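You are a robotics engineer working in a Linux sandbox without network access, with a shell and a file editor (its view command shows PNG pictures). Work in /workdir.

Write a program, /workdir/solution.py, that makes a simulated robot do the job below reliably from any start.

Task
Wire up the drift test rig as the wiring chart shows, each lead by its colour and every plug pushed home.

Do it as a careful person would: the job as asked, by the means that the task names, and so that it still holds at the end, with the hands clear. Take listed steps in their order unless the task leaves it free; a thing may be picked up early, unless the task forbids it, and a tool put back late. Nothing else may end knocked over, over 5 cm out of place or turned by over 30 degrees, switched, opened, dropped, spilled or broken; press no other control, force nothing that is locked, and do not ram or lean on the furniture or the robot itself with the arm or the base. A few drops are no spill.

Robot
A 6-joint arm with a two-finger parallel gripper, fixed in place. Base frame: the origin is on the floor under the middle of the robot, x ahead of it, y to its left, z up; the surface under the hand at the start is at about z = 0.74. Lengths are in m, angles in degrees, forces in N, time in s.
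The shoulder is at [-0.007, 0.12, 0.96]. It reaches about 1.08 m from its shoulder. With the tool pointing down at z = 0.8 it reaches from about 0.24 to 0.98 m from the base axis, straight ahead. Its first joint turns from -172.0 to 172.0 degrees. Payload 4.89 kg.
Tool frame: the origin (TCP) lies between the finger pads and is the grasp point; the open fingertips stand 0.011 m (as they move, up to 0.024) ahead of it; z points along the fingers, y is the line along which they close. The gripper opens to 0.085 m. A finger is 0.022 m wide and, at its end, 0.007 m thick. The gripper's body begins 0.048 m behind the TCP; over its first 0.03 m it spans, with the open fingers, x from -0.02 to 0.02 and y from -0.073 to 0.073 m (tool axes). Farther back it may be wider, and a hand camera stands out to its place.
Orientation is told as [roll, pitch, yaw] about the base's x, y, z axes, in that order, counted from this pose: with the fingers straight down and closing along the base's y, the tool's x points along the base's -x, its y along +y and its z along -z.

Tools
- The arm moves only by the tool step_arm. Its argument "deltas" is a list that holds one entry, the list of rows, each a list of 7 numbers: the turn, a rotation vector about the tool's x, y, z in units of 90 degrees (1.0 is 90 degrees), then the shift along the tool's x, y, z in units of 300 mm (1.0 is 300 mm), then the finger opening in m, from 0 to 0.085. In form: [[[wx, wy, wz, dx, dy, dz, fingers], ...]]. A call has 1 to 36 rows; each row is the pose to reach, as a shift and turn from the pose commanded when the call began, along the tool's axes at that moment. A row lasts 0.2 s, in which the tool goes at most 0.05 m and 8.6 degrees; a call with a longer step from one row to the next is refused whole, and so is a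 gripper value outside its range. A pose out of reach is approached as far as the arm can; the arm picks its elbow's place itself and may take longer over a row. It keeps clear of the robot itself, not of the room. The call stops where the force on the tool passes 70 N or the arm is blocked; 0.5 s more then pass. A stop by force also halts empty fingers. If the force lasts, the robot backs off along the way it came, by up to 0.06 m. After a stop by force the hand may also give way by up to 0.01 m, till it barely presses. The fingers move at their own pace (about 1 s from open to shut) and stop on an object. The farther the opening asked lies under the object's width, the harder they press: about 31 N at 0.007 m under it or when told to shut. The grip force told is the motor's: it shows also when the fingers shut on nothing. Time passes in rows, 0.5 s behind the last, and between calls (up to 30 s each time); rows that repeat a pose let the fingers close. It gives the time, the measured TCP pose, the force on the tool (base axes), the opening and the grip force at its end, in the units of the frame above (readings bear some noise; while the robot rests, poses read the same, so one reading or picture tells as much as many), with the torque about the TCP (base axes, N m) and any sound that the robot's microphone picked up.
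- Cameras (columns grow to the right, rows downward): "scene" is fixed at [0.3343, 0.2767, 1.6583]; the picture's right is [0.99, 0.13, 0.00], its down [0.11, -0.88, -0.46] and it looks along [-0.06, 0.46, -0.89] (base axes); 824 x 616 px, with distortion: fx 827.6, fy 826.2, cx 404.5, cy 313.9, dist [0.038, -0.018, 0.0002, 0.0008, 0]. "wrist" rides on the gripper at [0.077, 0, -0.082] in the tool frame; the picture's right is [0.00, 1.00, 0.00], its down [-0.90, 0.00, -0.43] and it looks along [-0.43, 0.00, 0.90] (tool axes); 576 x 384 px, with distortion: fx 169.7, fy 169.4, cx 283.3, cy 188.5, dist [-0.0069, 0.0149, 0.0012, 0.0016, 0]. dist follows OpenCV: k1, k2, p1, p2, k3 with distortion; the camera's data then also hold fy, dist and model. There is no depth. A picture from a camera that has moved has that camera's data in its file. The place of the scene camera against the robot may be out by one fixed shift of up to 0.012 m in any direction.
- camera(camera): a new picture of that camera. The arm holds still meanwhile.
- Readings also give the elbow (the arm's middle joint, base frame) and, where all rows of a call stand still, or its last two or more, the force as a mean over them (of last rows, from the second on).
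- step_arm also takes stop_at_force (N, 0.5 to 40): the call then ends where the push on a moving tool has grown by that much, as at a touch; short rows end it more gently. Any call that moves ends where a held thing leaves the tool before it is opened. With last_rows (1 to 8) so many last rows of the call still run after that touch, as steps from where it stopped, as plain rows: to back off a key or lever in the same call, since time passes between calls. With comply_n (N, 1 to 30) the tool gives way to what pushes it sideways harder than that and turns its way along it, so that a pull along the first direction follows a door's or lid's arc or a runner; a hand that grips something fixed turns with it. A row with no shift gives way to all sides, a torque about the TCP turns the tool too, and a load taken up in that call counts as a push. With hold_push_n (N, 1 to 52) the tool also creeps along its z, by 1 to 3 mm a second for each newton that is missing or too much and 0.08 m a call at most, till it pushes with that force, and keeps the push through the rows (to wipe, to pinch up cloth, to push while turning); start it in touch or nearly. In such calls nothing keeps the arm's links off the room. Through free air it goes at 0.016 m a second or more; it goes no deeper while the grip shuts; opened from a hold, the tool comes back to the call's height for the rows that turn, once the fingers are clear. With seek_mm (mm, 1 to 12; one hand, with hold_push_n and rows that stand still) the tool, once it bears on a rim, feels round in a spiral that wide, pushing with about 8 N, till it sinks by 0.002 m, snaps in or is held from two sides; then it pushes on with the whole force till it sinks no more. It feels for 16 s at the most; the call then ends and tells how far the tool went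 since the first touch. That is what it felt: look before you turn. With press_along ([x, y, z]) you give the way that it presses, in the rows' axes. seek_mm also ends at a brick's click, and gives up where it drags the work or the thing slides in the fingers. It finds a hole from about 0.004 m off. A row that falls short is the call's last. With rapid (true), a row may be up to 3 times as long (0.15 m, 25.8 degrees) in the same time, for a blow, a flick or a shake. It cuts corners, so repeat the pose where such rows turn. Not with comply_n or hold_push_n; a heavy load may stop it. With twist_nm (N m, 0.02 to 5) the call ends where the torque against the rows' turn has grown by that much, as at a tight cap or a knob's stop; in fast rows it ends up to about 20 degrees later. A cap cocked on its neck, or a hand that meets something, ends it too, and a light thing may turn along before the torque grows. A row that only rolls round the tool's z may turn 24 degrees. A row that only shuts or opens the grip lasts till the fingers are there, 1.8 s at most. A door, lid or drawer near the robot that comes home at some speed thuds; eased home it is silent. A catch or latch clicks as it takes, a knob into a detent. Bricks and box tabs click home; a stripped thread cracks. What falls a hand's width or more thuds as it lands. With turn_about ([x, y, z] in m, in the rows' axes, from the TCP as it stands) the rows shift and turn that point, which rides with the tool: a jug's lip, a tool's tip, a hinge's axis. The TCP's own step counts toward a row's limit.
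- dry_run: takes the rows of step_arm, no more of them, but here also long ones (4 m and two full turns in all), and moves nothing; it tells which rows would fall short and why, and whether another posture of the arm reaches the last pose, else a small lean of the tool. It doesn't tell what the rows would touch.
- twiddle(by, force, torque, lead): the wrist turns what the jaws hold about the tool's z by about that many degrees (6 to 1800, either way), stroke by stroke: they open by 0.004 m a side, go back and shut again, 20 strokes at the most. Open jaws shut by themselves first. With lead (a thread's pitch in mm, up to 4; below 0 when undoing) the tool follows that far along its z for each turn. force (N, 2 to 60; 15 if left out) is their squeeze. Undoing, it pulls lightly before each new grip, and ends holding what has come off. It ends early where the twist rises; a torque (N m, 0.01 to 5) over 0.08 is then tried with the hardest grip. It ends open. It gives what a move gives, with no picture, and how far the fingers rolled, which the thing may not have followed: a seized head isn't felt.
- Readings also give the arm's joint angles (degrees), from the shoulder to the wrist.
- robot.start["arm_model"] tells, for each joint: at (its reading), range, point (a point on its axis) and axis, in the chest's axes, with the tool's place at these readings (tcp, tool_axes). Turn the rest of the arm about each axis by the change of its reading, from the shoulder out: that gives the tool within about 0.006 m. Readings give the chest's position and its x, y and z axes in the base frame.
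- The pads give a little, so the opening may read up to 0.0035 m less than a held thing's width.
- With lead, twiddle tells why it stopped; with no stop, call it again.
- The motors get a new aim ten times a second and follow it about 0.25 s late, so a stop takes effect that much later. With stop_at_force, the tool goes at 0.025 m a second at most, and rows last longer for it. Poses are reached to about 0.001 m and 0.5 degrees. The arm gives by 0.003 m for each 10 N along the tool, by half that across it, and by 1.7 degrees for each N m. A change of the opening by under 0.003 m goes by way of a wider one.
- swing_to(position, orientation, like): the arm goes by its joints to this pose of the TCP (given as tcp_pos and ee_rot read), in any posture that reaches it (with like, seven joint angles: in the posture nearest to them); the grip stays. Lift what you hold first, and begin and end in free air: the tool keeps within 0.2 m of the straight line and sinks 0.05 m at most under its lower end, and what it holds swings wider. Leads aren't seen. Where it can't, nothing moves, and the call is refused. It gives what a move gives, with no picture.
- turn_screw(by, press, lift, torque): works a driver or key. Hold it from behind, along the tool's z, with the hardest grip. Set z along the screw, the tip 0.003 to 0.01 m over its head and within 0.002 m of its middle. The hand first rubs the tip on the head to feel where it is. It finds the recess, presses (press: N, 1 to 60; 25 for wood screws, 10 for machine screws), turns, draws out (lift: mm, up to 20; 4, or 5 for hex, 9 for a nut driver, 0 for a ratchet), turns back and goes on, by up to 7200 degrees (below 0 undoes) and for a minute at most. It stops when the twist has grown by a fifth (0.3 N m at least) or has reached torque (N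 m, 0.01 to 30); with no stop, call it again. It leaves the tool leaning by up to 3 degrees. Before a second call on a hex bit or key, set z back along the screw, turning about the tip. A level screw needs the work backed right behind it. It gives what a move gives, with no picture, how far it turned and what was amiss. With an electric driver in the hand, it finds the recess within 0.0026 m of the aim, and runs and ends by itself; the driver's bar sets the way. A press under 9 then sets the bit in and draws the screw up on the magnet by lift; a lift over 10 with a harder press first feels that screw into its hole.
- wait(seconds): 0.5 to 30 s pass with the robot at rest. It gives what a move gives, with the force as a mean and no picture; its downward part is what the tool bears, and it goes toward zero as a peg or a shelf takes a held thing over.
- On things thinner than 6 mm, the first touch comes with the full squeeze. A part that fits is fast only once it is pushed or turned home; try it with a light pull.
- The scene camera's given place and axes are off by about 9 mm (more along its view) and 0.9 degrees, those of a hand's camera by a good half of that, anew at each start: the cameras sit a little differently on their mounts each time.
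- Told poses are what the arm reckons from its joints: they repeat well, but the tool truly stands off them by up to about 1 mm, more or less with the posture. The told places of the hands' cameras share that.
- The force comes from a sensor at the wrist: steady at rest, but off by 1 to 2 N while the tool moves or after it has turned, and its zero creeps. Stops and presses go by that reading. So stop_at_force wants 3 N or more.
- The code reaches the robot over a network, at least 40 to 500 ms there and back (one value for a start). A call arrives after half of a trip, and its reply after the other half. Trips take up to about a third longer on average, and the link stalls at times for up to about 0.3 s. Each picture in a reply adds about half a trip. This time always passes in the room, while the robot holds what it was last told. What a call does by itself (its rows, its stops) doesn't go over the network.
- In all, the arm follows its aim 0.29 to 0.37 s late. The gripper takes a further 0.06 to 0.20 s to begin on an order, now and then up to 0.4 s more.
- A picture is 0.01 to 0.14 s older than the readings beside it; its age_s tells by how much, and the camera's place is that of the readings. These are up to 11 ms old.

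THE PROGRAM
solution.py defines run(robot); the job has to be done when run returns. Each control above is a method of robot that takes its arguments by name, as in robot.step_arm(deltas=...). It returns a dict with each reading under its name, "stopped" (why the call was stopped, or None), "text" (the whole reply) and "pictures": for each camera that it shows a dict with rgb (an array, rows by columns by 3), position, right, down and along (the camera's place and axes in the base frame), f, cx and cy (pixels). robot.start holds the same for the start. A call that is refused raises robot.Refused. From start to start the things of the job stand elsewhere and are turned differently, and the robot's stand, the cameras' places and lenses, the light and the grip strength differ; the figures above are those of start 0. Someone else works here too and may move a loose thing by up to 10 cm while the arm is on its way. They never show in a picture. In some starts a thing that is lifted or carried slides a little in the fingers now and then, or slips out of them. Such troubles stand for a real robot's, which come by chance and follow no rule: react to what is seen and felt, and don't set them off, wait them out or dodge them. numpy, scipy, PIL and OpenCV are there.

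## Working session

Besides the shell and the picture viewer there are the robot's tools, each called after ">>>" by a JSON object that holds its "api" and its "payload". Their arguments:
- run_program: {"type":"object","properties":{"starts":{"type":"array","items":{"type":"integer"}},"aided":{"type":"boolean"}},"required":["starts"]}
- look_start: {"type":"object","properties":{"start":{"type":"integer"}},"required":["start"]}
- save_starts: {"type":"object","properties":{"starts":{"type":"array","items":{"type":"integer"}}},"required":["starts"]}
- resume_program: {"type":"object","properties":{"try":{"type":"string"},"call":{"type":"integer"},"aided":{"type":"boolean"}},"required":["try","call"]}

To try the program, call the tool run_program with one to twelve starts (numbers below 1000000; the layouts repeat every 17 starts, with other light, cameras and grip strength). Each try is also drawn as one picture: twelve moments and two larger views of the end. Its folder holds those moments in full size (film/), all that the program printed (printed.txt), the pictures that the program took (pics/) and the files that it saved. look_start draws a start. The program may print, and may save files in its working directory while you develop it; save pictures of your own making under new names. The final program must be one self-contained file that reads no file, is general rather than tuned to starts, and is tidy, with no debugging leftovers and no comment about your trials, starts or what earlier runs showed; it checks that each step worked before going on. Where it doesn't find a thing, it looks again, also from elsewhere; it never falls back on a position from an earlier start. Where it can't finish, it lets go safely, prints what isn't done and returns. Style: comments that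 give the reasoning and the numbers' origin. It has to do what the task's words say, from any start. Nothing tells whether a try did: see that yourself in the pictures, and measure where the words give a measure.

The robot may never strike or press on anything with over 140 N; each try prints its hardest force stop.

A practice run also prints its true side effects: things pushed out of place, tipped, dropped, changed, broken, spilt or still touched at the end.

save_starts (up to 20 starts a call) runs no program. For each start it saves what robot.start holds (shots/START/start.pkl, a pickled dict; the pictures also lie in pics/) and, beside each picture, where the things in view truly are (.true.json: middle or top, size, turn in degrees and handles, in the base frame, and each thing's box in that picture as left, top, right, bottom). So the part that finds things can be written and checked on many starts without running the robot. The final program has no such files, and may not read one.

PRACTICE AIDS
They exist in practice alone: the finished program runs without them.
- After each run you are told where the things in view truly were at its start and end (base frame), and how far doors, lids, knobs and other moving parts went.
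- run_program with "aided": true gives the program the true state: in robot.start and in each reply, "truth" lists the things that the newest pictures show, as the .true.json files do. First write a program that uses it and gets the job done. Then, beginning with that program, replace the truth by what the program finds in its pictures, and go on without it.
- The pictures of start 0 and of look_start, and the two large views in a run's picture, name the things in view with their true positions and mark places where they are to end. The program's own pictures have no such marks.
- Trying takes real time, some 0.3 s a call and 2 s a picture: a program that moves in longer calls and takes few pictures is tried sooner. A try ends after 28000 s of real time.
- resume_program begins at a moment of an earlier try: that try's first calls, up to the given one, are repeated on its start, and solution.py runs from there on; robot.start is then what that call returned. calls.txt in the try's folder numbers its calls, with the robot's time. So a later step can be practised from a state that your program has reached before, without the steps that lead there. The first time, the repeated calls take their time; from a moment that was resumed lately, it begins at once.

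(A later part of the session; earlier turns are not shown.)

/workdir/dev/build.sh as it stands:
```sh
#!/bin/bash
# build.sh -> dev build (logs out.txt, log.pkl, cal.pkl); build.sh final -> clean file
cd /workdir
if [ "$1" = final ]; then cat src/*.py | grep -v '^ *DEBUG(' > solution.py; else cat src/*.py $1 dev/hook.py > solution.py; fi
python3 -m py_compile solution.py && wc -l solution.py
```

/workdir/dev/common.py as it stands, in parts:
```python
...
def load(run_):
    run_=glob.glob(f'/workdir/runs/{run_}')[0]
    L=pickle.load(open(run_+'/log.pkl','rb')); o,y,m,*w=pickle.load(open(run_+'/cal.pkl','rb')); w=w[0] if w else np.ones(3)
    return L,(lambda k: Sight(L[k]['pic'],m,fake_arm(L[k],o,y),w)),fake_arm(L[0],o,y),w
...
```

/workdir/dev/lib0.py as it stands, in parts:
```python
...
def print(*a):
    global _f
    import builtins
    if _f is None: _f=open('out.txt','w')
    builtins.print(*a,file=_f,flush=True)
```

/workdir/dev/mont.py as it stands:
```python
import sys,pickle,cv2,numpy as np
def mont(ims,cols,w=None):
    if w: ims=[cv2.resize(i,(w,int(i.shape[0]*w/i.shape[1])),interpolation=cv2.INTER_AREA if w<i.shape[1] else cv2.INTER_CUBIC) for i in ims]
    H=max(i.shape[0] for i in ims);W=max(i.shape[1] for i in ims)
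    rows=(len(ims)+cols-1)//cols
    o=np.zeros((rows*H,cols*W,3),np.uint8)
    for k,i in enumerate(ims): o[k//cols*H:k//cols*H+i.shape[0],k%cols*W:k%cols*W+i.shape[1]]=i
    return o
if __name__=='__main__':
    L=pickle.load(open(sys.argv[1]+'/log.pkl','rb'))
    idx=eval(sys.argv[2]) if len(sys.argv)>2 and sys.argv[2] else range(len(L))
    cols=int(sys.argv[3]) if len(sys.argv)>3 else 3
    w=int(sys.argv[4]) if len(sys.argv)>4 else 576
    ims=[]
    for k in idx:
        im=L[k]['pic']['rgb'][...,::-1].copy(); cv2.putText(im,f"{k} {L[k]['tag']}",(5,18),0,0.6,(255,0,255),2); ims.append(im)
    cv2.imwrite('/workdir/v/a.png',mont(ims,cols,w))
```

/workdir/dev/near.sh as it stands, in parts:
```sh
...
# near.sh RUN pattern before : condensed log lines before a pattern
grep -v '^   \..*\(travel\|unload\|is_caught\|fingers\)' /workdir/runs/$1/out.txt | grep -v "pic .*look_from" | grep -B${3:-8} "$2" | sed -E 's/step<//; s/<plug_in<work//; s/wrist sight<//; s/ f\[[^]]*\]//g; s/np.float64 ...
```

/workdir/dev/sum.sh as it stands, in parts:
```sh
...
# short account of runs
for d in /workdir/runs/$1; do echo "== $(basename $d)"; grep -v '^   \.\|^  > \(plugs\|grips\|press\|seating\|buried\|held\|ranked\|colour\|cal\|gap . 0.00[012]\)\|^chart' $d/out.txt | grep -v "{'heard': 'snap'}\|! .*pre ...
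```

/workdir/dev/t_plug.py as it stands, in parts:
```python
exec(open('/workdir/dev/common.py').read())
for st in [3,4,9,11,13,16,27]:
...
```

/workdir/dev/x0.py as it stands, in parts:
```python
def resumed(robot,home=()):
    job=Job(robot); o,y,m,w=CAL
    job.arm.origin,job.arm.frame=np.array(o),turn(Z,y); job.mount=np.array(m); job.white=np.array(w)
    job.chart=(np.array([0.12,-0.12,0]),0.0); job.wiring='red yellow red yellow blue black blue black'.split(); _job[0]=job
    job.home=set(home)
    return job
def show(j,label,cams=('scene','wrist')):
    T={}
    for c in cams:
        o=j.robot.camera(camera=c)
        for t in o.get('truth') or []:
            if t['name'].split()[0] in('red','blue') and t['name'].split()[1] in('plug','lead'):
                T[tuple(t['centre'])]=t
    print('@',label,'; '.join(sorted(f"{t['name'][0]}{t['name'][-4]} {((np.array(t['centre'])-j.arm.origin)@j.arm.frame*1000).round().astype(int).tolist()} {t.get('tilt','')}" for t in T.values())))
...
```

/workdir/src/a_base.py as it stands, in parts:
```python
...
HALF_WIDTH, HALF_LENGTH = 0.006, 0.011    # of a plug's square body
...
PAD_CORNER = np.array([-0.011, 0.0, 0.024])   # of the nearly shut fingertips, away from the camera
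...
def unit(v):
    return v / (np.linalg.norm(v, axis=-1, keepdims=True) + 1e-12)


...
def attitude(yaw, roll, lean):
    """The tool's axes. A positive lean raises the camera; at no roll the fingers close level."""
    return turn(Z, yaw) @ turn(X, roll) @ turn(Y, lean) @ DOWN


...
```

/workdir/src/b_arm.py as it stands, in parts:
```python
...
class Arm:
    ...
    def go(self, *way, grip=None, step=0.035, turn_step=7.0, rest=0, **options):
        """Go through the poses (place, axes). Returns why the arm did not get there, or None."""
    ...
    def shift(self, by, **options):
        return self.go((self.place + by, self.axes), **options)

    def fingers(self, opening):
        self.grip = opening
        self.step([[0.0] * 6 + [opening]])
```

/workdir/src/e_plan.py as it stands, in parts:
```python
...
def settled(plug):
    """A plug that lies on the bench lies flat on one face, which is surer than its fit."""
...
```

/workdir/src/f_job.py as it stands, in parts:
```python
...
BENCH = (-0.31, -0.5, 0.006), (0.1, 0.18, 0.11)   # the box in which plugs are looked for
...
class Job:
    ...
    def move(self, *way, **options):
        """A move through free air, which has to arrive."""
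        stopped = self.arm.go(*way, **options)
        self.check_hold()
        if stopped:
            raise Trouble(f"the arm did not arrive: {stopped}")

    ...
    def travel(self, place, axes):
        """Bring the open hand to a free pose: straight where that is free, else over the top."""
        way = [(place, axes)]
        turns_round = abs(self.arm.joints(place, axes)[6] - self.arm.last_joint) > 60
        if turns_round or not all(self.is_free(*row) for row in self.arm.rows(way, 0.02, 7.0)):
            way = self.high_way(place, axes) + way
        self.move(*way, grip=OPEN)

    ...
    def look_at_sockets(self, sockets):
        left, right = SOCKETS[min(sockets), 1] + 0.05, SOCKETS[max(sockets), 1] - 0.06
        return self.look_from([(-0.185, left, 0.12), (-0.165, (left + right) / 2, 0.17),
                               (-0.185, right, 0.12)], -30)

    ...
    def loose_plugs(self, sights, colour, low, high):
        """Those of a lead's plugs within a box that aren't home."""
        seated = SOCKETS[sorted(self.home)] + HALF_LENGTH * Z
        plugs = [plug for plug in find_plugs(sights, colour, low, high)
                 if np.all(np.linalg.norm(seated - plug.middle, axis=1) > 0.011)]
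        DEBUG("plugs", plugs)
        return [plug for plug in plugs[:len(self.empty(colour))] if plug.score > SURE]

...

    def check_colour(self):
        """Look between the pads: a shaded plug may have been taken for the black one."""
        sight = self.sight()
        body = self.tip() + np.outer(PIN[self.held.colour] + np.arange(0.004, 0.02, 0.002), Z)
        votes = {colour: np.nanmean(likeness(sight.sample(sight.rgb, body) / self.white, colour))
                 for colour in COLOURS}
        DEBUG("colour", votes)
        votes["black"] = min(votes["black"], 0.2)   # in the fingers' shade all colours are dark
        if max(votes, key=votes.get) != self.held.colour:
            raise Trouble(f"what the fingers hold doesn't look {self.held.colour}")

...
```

```bash
cd /workdir && cat > dev/t30.py <<'E'
exec(open('/workdir/dev/common.py').read())
ims=[]
for r in (100,107,108,101):
    L,S,a,w=load(f'015_start{r}')
    for k,l in enumerate(L):
        if 'check_colour' in l['tag']:
            im=cv2.resize(l['pic']['rgb'][130:270,243:323,::-1],None,fx=2.5,fy=2.5,interpolation=cv2.INTER_CUBIC).copy()
            cv2.putText(im,f'{r}:{k}',(3,16),0,0.6,(255,0,255),2); ims.append(im)
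cv2.imwrite('/workdir/v/a.png',mont(ims[:27],9))
E
python3 dev/t30.py
```

```text
(no output)
```

View /workdir/v/a.png

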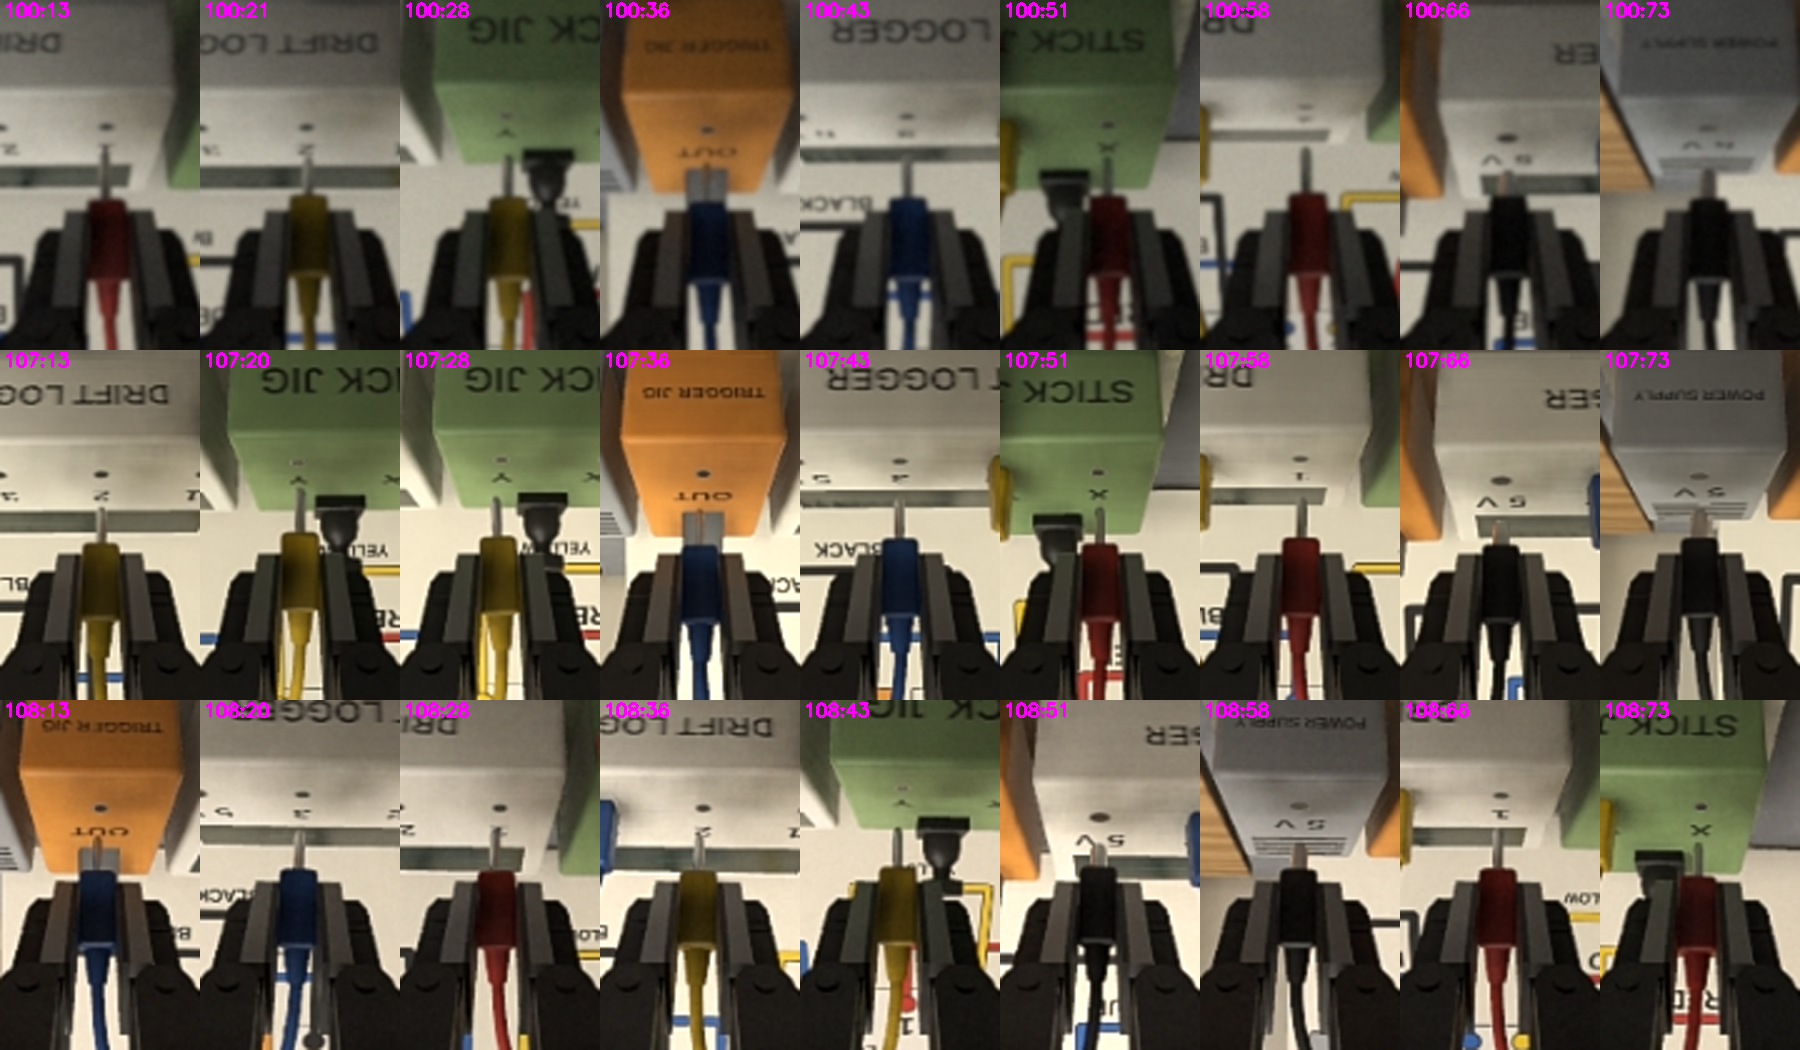

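>>> {"api": "run_program", "payload": {"starts": [100,107,108], "aided": true}}

```text
start 100: the program ran to its end; ended at 507 s after 279 calls; force stops 0; side effects: none; picture: runs/016_start100/film.png
truly, at the start (base frame, m): red lead middle [0.367, 0.706, 0.743]; red plug middle [0.419, 0.76, 0.746], turned -62.0 degrees; red plug middle [0.441, 0.719, 0.746], turned -62.0 degrees; yellow lead middle [0.521, 0.53, 0.743]; yellow plug middle [0.534, 0.604, 0.746], turned -27.0 degrees; yellow plug middle [0.574, 0.583, 0.746], turned -27.0 degrees; blue lead middle [0.259, 0.732, 0.743]; blue plug middle [0.312, 0.785, 0.746], turned -63.0 degrees; blue plug middle [0.333, 0.744, 0.746], turned -63.0 degrees; black lead middle [0.456, 0.613, 0.743]; black plug middle [0.481, 0.681, 0.746], turned -39.0 degrees; black plug middle [0.517, 0.652, 0.746], turned -39.0 degrees; blue mailer left inner wall middle [0.641, 0.498, 0.741], turned to -0.0 degrees (shut 90.0, open 0.0); blue mailer left front ear middle [0.647, 0.372, 0.741], turned to -0.0 degrees (shut 90.0, open 0.0)
truly, at the end (base frame, m): red lead middle [0.446, 0.841, 0.864]; red plug middle [0.474, 0.806, 0.796], turned 136.0 degrees; red plug middle [0.412, 0.868, 0.796], turned 135.0 degrees; yellow lead middle [0.471, 0.814, 0.865]; yellow plug middle [0.499, 0.781, 0.796], turned 135.0 degrees; yellow plug middle [0.437, 0.842, 0.796], turned 135.0 degrees; blue lead middle [0.56, 0.727, 0.864]; blue plug middle [0.589, 0.691, 0.796], turned 135.0 degrees; blue plug middle [0.525, 0.755, 0.796], turned 136.0 degrees; black lead middle [0.592, 0.691, 0.862]; black plug middle [0.63, 0.649, 0.798], turned 135.0 degrees; black plug middle [0.55, 0.73, 0.798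], turned 135.0 degrees; blue mailer left inner wall middle [0.641, 0.498, 0.741], turned to -0.0 degrees (shut 90.0, open 0.0); blue mailer left wall top middle [0.668, 0.472, 0.741], turned to -0.0 degrees (shut 90.0, open 0.0); wiring chart middle [0.619, 0.936, 0.873], turned -46.0 degrees; blue mailer left outer wall middle [0.696, 0.444, 0.741], turned to -0.0 degrees (shut 90.0, open 0.0)
truly, parts that move: blue mailer left inner wall turns from 90 (shut) to 0 (open) degrees: -0 at the start, -0 to -0 on the way, -0 at the end; blue mailer left front ear turns from 90 (shut) to 0 (open) degrees: -0 at the start, -0 to -0 on the way, -0 at the end; blue mailer left wall top turns from 90 (shut) to 0 (open) degrees: -0 at the start, -0 to -0 on the way, -0 at the end; blue mailer left outer wall turns from 90 (shut) to 0 (open) degrees: -0 at the start, -0 to -0 on the way, -0 at the end; blue mailer left lid wing turns from 90 (shut) to 0 (open) degrees: 0 at the start, 0 to 0 on the way, 0 at the end; door lever turns from 0 (shut) to 40 (open) degrees: -0 at the start, -0 to -0 on the way, -0 at the end; blue mailer left back ear turns from 90 (shut) to 0 (open) degrees: 0 at the start, 0 to 0 on the way, 0 at the end; blue mailer lid turns from 90 (shut) to 0 (open) degrees: -0 at the start, -0 to -0 on the way, -0 at the end

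start 107: the program ran to its end; ended at 580 s after 291 calls; force stops 0; side effects: none; picture: runs/016_start107/film.png
truly, at the start (base frame, m): red lead middle [0.422, 0.516, 0.743]; red plug middle [0.456, 0.582, 0.746], turned -45.0 degrees; red plug middle [0.489, 0.549, 0.746], turned -45.0 degrees; yellow lead middle [0.604, 0.401, 0.743]; yellow plug middle [0.631, 0.471, 0.746], turned -39.0 degrees; yellow plug middle [0.666, 0.442, 0.746], turned -39.0 degrees; blue lead middle [0.375, 0.609, 0.743]; blue plug middle [0.409, 0.675, 0.746], turned -45.0 degrees; blue plug middle [0.442, 0.642, 0.746], turned -45.0 degrees; black lead middle [0.495, 0.493, 0.743]; black plug middle [0.536, 0.554, 0.746], turned -53.0 degrees; black plug middle [0.563, 0.517, 0.746], turned -53.0 degrees; door lever middle [0.047, 0.644, 1.021], turned to -0.0 degrees (shut 0.0, open 40.0); door middle [-0.157, 0.44, 0.999], turned to 0.0 degrees (shut 0.0, open 100.0)
truly, at the end (base frame, m): red lead middle [0.516, 0.698, 0.864]; red plug middle [0.545, 0.665, 0.796], turned 136.0 degrees; red plug middle [0.483, 0.726, 0.796], turned 135.0 degrees; yellow lead middle [0.543, 0.674, 0.864]; yellow plug middle [0.57, 0.639, 0.796], turned 135.0 degrees; yellow plug middle [0.508, 0.701, 0.796], turned 135.0 degrees; blue lead middle [0.632, 0.586, 0.863]; blue plug middle [0.66, 0.55, 0.796], turned 136.0 degrees; blue plug middle [0.595, 0.614, 0.796], turned 135.0 degrees; black lead middle [0.665, 0.551, 0.862]; black plug middle [0.702, 0.508, 0.798], turned 135.0 degrees; black plug middle [0.621, 0.588, 0.798], turned 135.0 degrees; blue mailer left inner wall middle [0.712, 0.357, 0.741], turned to -0.0 degrees (shut 90.0, open 0.0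); blue mailer left wall top middle [0.739, 0.33, 0.741], turned to -0.0 degrees (shut 90.0, open 0.0); blue mailer left outer wall middle [0.767, 0.303, 0.741], turned to -0.0 degrees (shut 90.0, open 0.0); wiring chart middle [0.687, 0.807, 0.873], turned -45.0 degrees
truly, parts that move: door lever turns from 0 (shut) to 40 (open) degrees: -0 at the start, -0 to -0 on the way, -0 at the end; door turns from 0 (shut) to 100 (open) degrees: 0 at the start, 0 to 0 on the way, 0 at the end; blue mailer left inner wall turns from 90 (shut) to 0 (open) degrees: -0 at the start, -0 to -0 on the way, -0 at the end; blue mailer left wall top turns from 90 (shut) to 0 (open) degrees: -0 at the start, -0 to -0 on the way, -0 at the end; blue mailer left outer wall turns from 90 (shut) to 0 (open) degrees: -0 at the start, -0 to -0 on the way, -0 at the end; blue mailer left back ear turns from 90 (shut) to 0 (open) degrees: 0 at the start, 0 to 0 on the way, 0 at the end; blue mailer left lid wing turns from 90 (shut) to 0 (open) degrees: 0 at the start, 0 to 0 on the way, 0 at the end; blue mailer left front ear turns from 90 (shut) to 0 (open) degrees: -0 at the start, -0 to -0 on the way, -0 at the end

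start 108: the program ran to its end; ended at 511 s after 278 calls; force stops 0; side effects: none; picture: runs/016_start108/film.png
truly, at the start (base frame, m): red lead middle [0.296, 0.611, 0.743]; red plug middle [0.325, 0.68, 0.746], turned -40.0 degrees; red plug middle [0.36, 0.65, 0.746], turned -40.0 degrees; yellow lead middle [0.434, 0.412, 0.743]; yellow plug middle [0.424, 0.487, 0.746], turned -10.0 degrees; yellow plug middle [0.469, 0.478, 0.746], turned -10.0 degrees; blue lead middle [0.204, 0.65, 0.743]; blue plug middle [0.229, 0.72, 0.746], turned -38.0 degrees; blue plug middle [0.266, 0.692, 0.746], turned -38.0 degrees; black lead middle [0.353, 0.52, 0.743]; black plug middle [0.359, 0.592, 0.746], turned -23.0 degrees; black plug middle [0.401, 0.574, 0.746], turned -23.0 degrees
truly, at the end (base frame, m): red lead middle [0.376, 0.77, 0.864]; red plug middle [0.403, 0.735, 0.796], turned 135.0 degrees; red plug middle [0.341, 0.797, 0.796], turned 136.0 degrees; yellow lead middle [0.401, 0.744, 0.865]; yellow plug middle [0.429, 0.71, 0.796], turned 135.0 degrees; yellow plug middle [0.367, 0.771, 0.796], turned 136.0 degrees; blue lead middle [0.49, 0.656, 0.864]; blue plug middle [0.518, 0.62, 0.796], turned 135.0 degrees; blue plug middle [0.454, 0.684, 0.796], turned 134.0 degrees; black lead middle [0.522, 0.621, 0.862]; black plug middle [0.56, 0.578, 0.798], turned 135.0 degrees; black plug middle [0.479, 0.659, 0.798], turned 135.0 degrees; blue mailer left inner wall middle [0.571, 0.428, 0.741], turned to -0.0 degrees (shut 90.0, open 0.0); blue mailer left wall top middle [0.598, 0.401, 0.741], turned to -0.0 degrees (shut 90.0, open 0.0); blue mailer left outer wall middle [0.625, 0.373, 0.741], turned to -0.0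 degrees (shut 90.0, open 0.0); blue mailer left front ear middle [0.576, 0.301, 0.741], turned to -0.0 degrees (shut 90.0, open 0.0)
truly, parts that move: blue mailer left inner wall turns from 90 (shut) to 0 (open) degrees: -0 at the start, -0 to -0 on the way, -0 at the end; blue mailer left wall top turns from 90 (shut) to 0 (open) degrees: -0 at the start, -0 to -0 on the way, -0 at the end; blue mailer left outer wall turns from 90 (shut) to 0 (open) degrees: -0 at the start, -0 to -0 on the way, -0 at the end; blue mailer left back ear turns from 90 (shut) to 0 (open) degrees: 0 at the start, 0 to 0 on the way, 0 at the end; door lever turns from 0 (shut) to 40 (open) degrees: -0 at the start, -0 to -0 on the way, -0 at the end; blue mailer left front ear turns from 90 (shut) to 0 (open) degrees: -0 at the start, -0 to -0 on the way, -0 at the end; blue mailer left lid wing turns from 90 (shut) to 0 (open) degrees: 0 at the start, 0 to 0 on the way, 0 at the end
```

```bash
cd /workdir && for r in 100 107 108; do echo == $r; grep "trying again\|> hover\|> held\|is home" runs/016_start$r/out.txt | sed -E 's/np.float64//g; s/  +/ /g; s/> held Held\(colour=(.*), tip.*true-/H \1 /; s/> hover .*true-/h /; s/belief//; s/the (.*) plug is home in/OK/' | awk '/^ ?H/{printf "\n"}{printf "%s;",$0}' | cut -c1-420; echo; done
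```

```text
== 100

 H 'red'  [ 0.7 0.3 -0.2] tilt 90; h  [-0.2 0.4 -0.8] tilt 1;OK logger 1;
 H 'red'  [ 1. 0.6 -0.9] tilt 18; h  [-0.3 0.3 -0.8] tilt 1;OK stick jig X;
 H 'yellow'  [ 0.6 0.6 -0.2] tilt 90; h  [-0.8 0.1 -1.8] tilt 2;OK logger 2;
 H 'yellow'  [ 0.1 -0.3 -0.7] tilt 20; h  [ 0. 0.1 -0.4] tilt 1;OK stick jig Y;
 H 'blue'  [-0.1 -0.4 -0.2] tilt 90; h  [-0.3 0.7 -1.6] tilt 4; h  [-2.1 0.2 -1.1] tilt 9; h  [-0.3 0.6 -0.4] tilt 1;OK trigger jig OUT;
 H 'blue'  [ 0.3 0.2 -0.8] tilt 19; h  [-0.2 0.8 -0.7] tilt 1;OK logger 3;
 H 'black'  [ 0.4 0.3 -0.2] tilt 90; h  [-0.5 0.7 -1.8] tilt 1;OK logger 5 V;
 H 'black'  [-0.3 -0.3 0.5] tilt 19; h  [0. 0.4 1.1] tilt 1;OK power supply 5 V;

== 107

 H 'yellow'  [ 0.2 -0.7 0.7] tilt 90; h  [0. 0.5 0.4] tilt 1;OK logger 2;
 H 'yellow'  [-1.9 -0.5 0.6] tilt 22; h  [-1.6 -0. -0.3] tilt 1;OK stick jig Y;
 H 'blue'  [-0.4 -0.4 0.7] tilt 90; h  [ 0.3 -0.4 1.1] tilt 1;OK trigger jig OUT;
 H 'blue'  [0.2 0.1 0.9] tilt 18; h  [ 0.1 0.1 -0.1] tilt 1;OK logger 3;
 H 'red'  [-0.2 0.4 0.7] tilt 90;trying again: the red plug has left the fingers;
 H 'red'  [0.1 0.4 0.8] tilt 90; h  [-0.7 -0.2 0.6] tilt 3;OK logger 1;
 H 'red'  [0.3 0.4 0.1] tilt 19; h  [0.3 0.3 0. ] tilt 2;OK stick jig X;
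 H 'black'  [ 0. -0.3 0.7] tilt 90; h  [0.2 0.3 0.7] tilt 1;OK logger 5 V;
 H 'black'  [ 0.3 -0.5 0.6] tilt 19; h  [0.6 0.3 1. ] tilt 1;OK power supply 5 V;

== 108

 H 'blue'  [1.7 0.1 0.4] tilt 90; h  [-0. -0.1 -0.7] tilt 3; h  [-1.7 -0.4 -1.8] tilt 6; h  [ 0.5 -0.4 -0.2] tilt 2;OK trigger jig OUT;
 H 'blue'  [0.4 0. 0.7] tilt 17; h  [1.2 0.1 0. ] tilt 1;OK logger 3;
 H 'red'  [1.6 0.1 0.4] tilt 90; h  [ 0.1 -0. -0.9] tilt 1;OK logger 1;
 H 'red'  [ 1.4 -0.1 -0.6] tilt 18; h  [0.9 0.3 0.3] tilt 2;OK stick jig X;
 H 'yellow'  [1. 0.7 0.4] tilt 90; h  [-0.4 0.1 -0.5] tilt 3;OK logger 2;
 H 'yellow'  [0.1 0.3 0.1] tilt 17; h  [ 0.1 0.7 -0.5] tilt 2;OK stick jig Y;
 H 'black'  [ 1.4 -0. 0.4] tilt 90; h  [-0.2 0.2 -1.7] tilt 1;OK power supply 5 V;
 H 'black'  [0.5 0.7 1.6] tilt 20; h  [ 0.7 -0.4 2.1] tilt 1;OK logger 5 V;
```

```bash
cd /workdir && grep -n "pic \|trying\|is home\|INJ" runs/014_start53/out.txt | grep -B1 "trying\|is home\|INJ" | grep -v '^--' | sed -E 's/  +/ /g' | cut -c1-90 | tail -42
```

```text
153:the blue plug is home in logger 3
185: . #124 pic 35 wrist sight<check_colour<plug_in<work
196:the blue plug is home in trigger jig OUT
220: . #148 pic 42 wrist sight<look_closely<work
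230:INJECT slip yellow first [-104. -180. 169.]
232:trying again: the yellow plug has left the fingers
253: . #171 pic 49 wrist sight<look_closely<work
263:INJECT slip black first [ -73. -169. 188.]
265:trying again: the black plug has left the fingers
287: . #195 pic 56 wrist sight<look_closely<work
299:INJECT slip yellow first [ -66. -121. 79.]
301:trying again: the yellow plug has left the fingers
333: . #228 pic 64 wrist sight<check_colour<plug_in<work
344:the black plug is home in power supply 5 V
379: . #258 pic 74 wrist sight<look_closely<work
382:trying again: from near by, no black plug can be gripped where one was seen
401: . #272 pic 81 wrist sight<look_closely<work
404:trying again: from near by, no black plug can be gripped where one was seen
421: . #284 pic 87 wrist sight<look_closely<work
424:trying again: from near by, no black plug can be gripped where one was seen
443: . #298 pic 94 wrist sight<look_closely<work
446:trying again: from near by, no black plug can be gripped where one was seen
473: . #317 pic 101 wrist sight<check_colour<plug_in<work
496:the black plug is home in logger 5 V
518: . #349 pic 108 wrist sight<look_closely<work
524:trying again: the fingers met something beside the yellow plug
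552: . #374 pic 118 wrist sight<look_closely<work
555:trying again: from near by, no yellow plug can be gripped where one was seen
581: . #394 pic 128 wrist sight<look_closely<work
587:trying again: the fingers met something beside the yellow plug
615: . #419 pic 138 wrist sight<look_closely<work
621:trying again: the fingers met something beside the yellow plug
649: . #444 pic 148 wrist sight<look_closely<work
655:trying again: the fingers met something beside the yellow plug
694: . #477 pic 159 wrist sight<check_colour<plug_in<work
709:the yellow plug is home in logger 2
771: . #530 pic 179 wrist sight<look_closely<work
777:trying again: the fingers met something beside the yellow plug
825: . #569 pic 196 wrist sight<look_closely<work
831:trying again: the fingers met something beside the yellow plug
881: . #608 pic 213 wrist sight<look_from<look_at_bench<next_grip<work
887:not done: no plug is home in stick jig Y
```

```bash
cd /workdir && python3 dev/mont.py runs/014_start53 "[66,103,108,161,179,196]" 3 576
```

```text
(no output)
```

View /workdir/v/a.png

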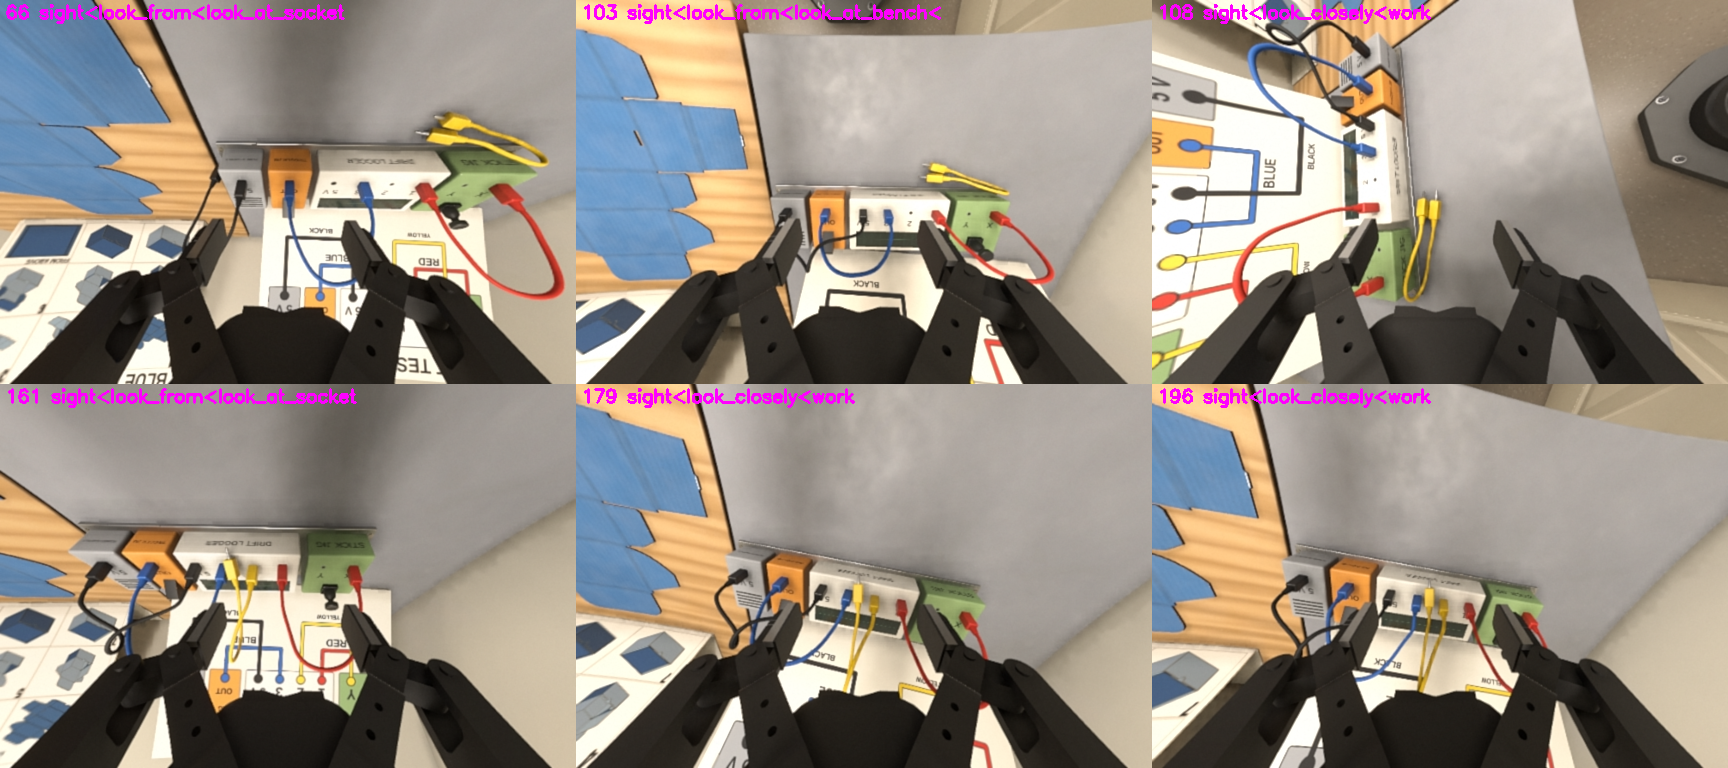

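```bash
cd /workdir && cat dev/cal.sh dev/x0.py; grep -h "held thing left" runs/0{0,1}*/out.txt | sed -E 's/  +/ /g; s/F \[.*//' | cut -c1-130; sed -n '286,292p' runs/014_start60/calls.txt | cut -c1-120
```

```text
#!/bin/bash
# cal.sh RUN exp.py -> builds solution with the run's calibration
cd /workdir; python3 -c "
import pickle,numpy as np;c=pickle.load(open('runs/$1/cal.pkl','rb'));print('CAL=',[np.asarray(x).tolist() for x in c])" > /tmp/exp.py; cat $2 >> /tmp/exp.py; dev/build.sh /tmp/exp.py

def resumed(robot,home=()):
    job=Job(robot); o,y,m,w=CAL
    job.arm.origin,job.arm.frame=np.array(o),turn(Z,y); job.mount=np.array(m); job.white=np.array(w)
    job.chart=(np.array([0.12,-0.12,0]),0.0); job.wiring='red yellow red yellow blue black blue black'.split(); _job[0]=job
    job.home=set(home)
    return job
def show(j,label,cams=('scene','wrist')):
    T={}
    for c in cams:
        o=j.robot.camera(camera=c)
        for t in o.get('truth') or []:
            if t['name'].split()[0] in('red','blue') and t['name'].split()[1] in('plug','lead'):
                T[tuple(t['centre'])]=t
    print('@',label,'; '.join(sorted(f"{t['name'][0]}{t['name'][-4]} {((np.array(t['centre'])-j.arm.origin)@j.arm.frame*1000).round().astype(int).tolist()} {t.get('tilt','')}" for t in T.values())))
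def take(j,colour,side):
    s=j.look_at_bench(); plugs=j.loose[colour]=j.loose_plugs(s,colour,*BENCH)
    p=max(plugs,key=lambda p:side*p.middle[1]); g=j.look_closely(j.grips_on(s,[p])[0]); j.pick(g); return g
 ! #194 t=319.2 step<move<carry<plug_in<work [0.5452, 0.6332, 0.8406] [-0.1, -47.7, 45.1] 
 ! #31 t=56.5 step<bad<move<carry<_faulty_carry [0.5478, 0.5076, 0.9472] [0.2, 46.1, -163.2] 
 ! #146 t=245.6 step<move<carry<_faulty_carry<plug_in [0.4935, 0.685, 0.8408] [-0.4, -48.0, 45.1] 
 ! #153 t=308.8 step<move<carry<plug_in<work [0.4884, 0.546, 0.8989] [-0.1, 50.2, -130.2] 
286 600.9 s camera
287 602.5 s step_arm
288 603.0 s camera
289 607.3 s step_arm
290 608.9 s step_arm
291 611.2 s step_arm
292 612.6 s step_arm
```

```bash
cd /workdir && sed -i "s/in('red','blue')/in SHOW/" dev/x0.py && sed -i "1i SHOW=('yellow',)" dev/x0.py && cat dev/x0.py > dev/x20.py && cat >> dev/x20.py <<'E'
def run(robot):
    j=resumed(robot,(0,2,4,5,6,7)); a=j.arm
    s=j.look_at_sockets(range(1,5)); plugs=[settled(p) for p in j.loose_plugs(s,'yellow',*BENCH)]
    show(j,'before',('wrist',))
    p,q=sorted(plugs,key=lambda p:p.middle[0])
    away=unit(np.cross(Z,p.axes[:,2])); away*=np.sign(away@(p.middle-q.middle))
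    axes=attitude(np.degrees(np.arctan2(-away[1],-away[0])),0,-30)
    place=p.middle+HALF_WIDTH*Z-axes@PAD_CORNER
    j.travel(place+0.06*Z-0.03*X,axes); a.fingers(0.0)
    j.move((place+0.012*Z,axes),step=0.02)
    a.go((place-0.006*Z,axes),step=0.002,stop_at_force=4,rest=1); print(a.place-place,a.force)
    a.shift(-0.002*Z,rest=2); print(a.place-place,a.force)
    show(j,'pressed',('wrist',))
    a.shift(0.05*away,step=0.004); print(a.place-place,a.force)
    show(j,'dragged',('wrist',))
    a.shift(0.04*Z,step=0.01)
    show(j,'lifted',('wrist',))
E
dev/cal.sh 014_start60 dev/x20.py
```

```text
1391 solution.py
```

>>> {"api": "resume_program", "payload": {"try": "014_start60", "call": 288, "aided": true}}

```text
start 60: the program ran to its end; ended at 634 s after 17 calls; force stops 0; side effects: none; picture: runs/017_start60/film.png
truly, at the start (base frame, m): red lead middle [0.32, 0.611, 0.743]; red plug middle [0.358, 0.675, 0.746], turned -48.0 degrees; red plug middle [0.389, 0.641, 0.746], turned -48.0 degrees; yellow lead middle [0.373, 0.429, 0.742]; yellow plug middle [0.405, 0.497, 0.746], turned -43.0 degrees; yellow plug middle [0.439, 0.466, 0.746], turned -43.0 degrees; blue lead middle [0.208, 0.674, 0.743]; blue plug middle [0.258, 0.729, 0.746], turned -60.0 degrees; blue plug middle [0.281, 0.689, 0.746], turned -60.0 degrees; black lead middle [0.406, 0.531, 0.743]; black plug middle [0.44, 0.588, 0.746], turned -38.0 degrees; black plug middle [0.476, 0.56, 0.746], turned -38.0 degrees
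truly, at the end (base frame, m): red lead middle [0.375, 0.769, 0.864]; red plug middle [0.403, 0.735, 0.796], turned 135.0 degrees; red plug middle [0.341, 0.797, 0.796], turned 135.0 degrees; yellow lead middle [0.418, 0.651, 0.757]; yellow plug middle [0.363, 0.694, 0.746], turned -56.0 degrees; yellow plug middle [0.376, 0.706, 0.749], turned 121.0 degrees; blue lead middle [0.489, 0.655, 0.864]; blue plug middle [0.518, 0.62, 0.796], turned 135.0 degrees; blue plug middle [0.454, 0.684, 0.796], turned 135.0 degrees; black lead middle [0.529, 0.62, 0.86]; black plug middle [0.56, 0.579, 0.798], turned 135.0 degrees; black plug middle [0.479, 0.659, 0.798], turned 135.0 degrees; blue mailer left inner wall middle [0.571, 0.428, 0.741], turned to -0.0 degrees (shut 90.0, open 0.0); wiring chart middle [0.557, 0.878, 0.873], turned -43.0 degrees
truly, parts that move: blue mailer left inner wall turns from 90 (shut) to 0 (open) degrees: -0 at the start, -0 to -0 on the way, -0 at the end; blue mailer left wall top turns from 90 (shut) to 0 (open) degrees: -0 at the start, -0 to -0 on the way, -0 at the end; blue mailer left outer wall turns from 90 (shut) to 0 (open) degrees: -0 at the start, -0 to -0 on the way, -0 at the end; blue mailer left back ear turns from 90 (shut) to 0 (open) degrees: 0 at the start, 0 to 0 on the way, 0 at the end; blue mailer left front ear turns from 90 (shut) to 0 (open) degrees: -0 at the start, -0 to -0 on the way, -0 at the end; blue mailer left lid wing turns from 90 (shut) to 0 (open) degrees: 0 at the start, 0 to 0 on the way, 0 at the end
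```

```bash
cd /workdir && d=$(ls -d runs/017*); grep -v '^   \.' $d/out.txt | cut -c1-220; python3 dev/mont.py $d "[3,4,5,6]" 2 576
```

```text
  > plugs [yellow 0.56 [-58.1 -91.6   6.3] d[-0.15  0.99  0.06] f[0.76 0.08 0.64]; yellow 0.56 [-42.4 -89.6   9.2] d[ 0.17  0.91 -0.37] f[ 0.98 -0.1   0.19]; yellow 0.25 [ -46.7 -109.6   20.1] d[-0.01  0.98 -0.2 ] f[-0.6
@ before yl [-46, -156, 18] ; yp [-42, -86, 10] 71; yp [-57, -87, 7] 90
   ! #11 t=624.9 step [0.353, 0.6726, 0.7692] [0.0, -30.1, 53.7] F [-0.2, 0.1, 0.4] w 0.0 30.4 q7 2.3 stopped in row 8: the force on the tool changed by as much as was aske 
[ 0.0001 -0.0003  0.0021] [-0.071  0.212  0.4  ]
[ 0.0001 -0.0003  0.002 ] [-0.4033  0.1763  3.62  ]
@ pressed yl [-46, -156, 18] ; yp [-42, -86, 10] 71; yp [-56, -86, 7] 90
[-0.0489 -0.008   0.0005] [0.5655 0.1421 0.    ]
@ dragged yl [-49, -156, 18] ; yp [-39, -88, 10] 71; yp [-57, -87, 7] 90
@ lifted yl [-49, -156, 18] ; yp [-39, -88, 10] 71; yp [-57, -87, 7] 90
real 29 cpu 2
```

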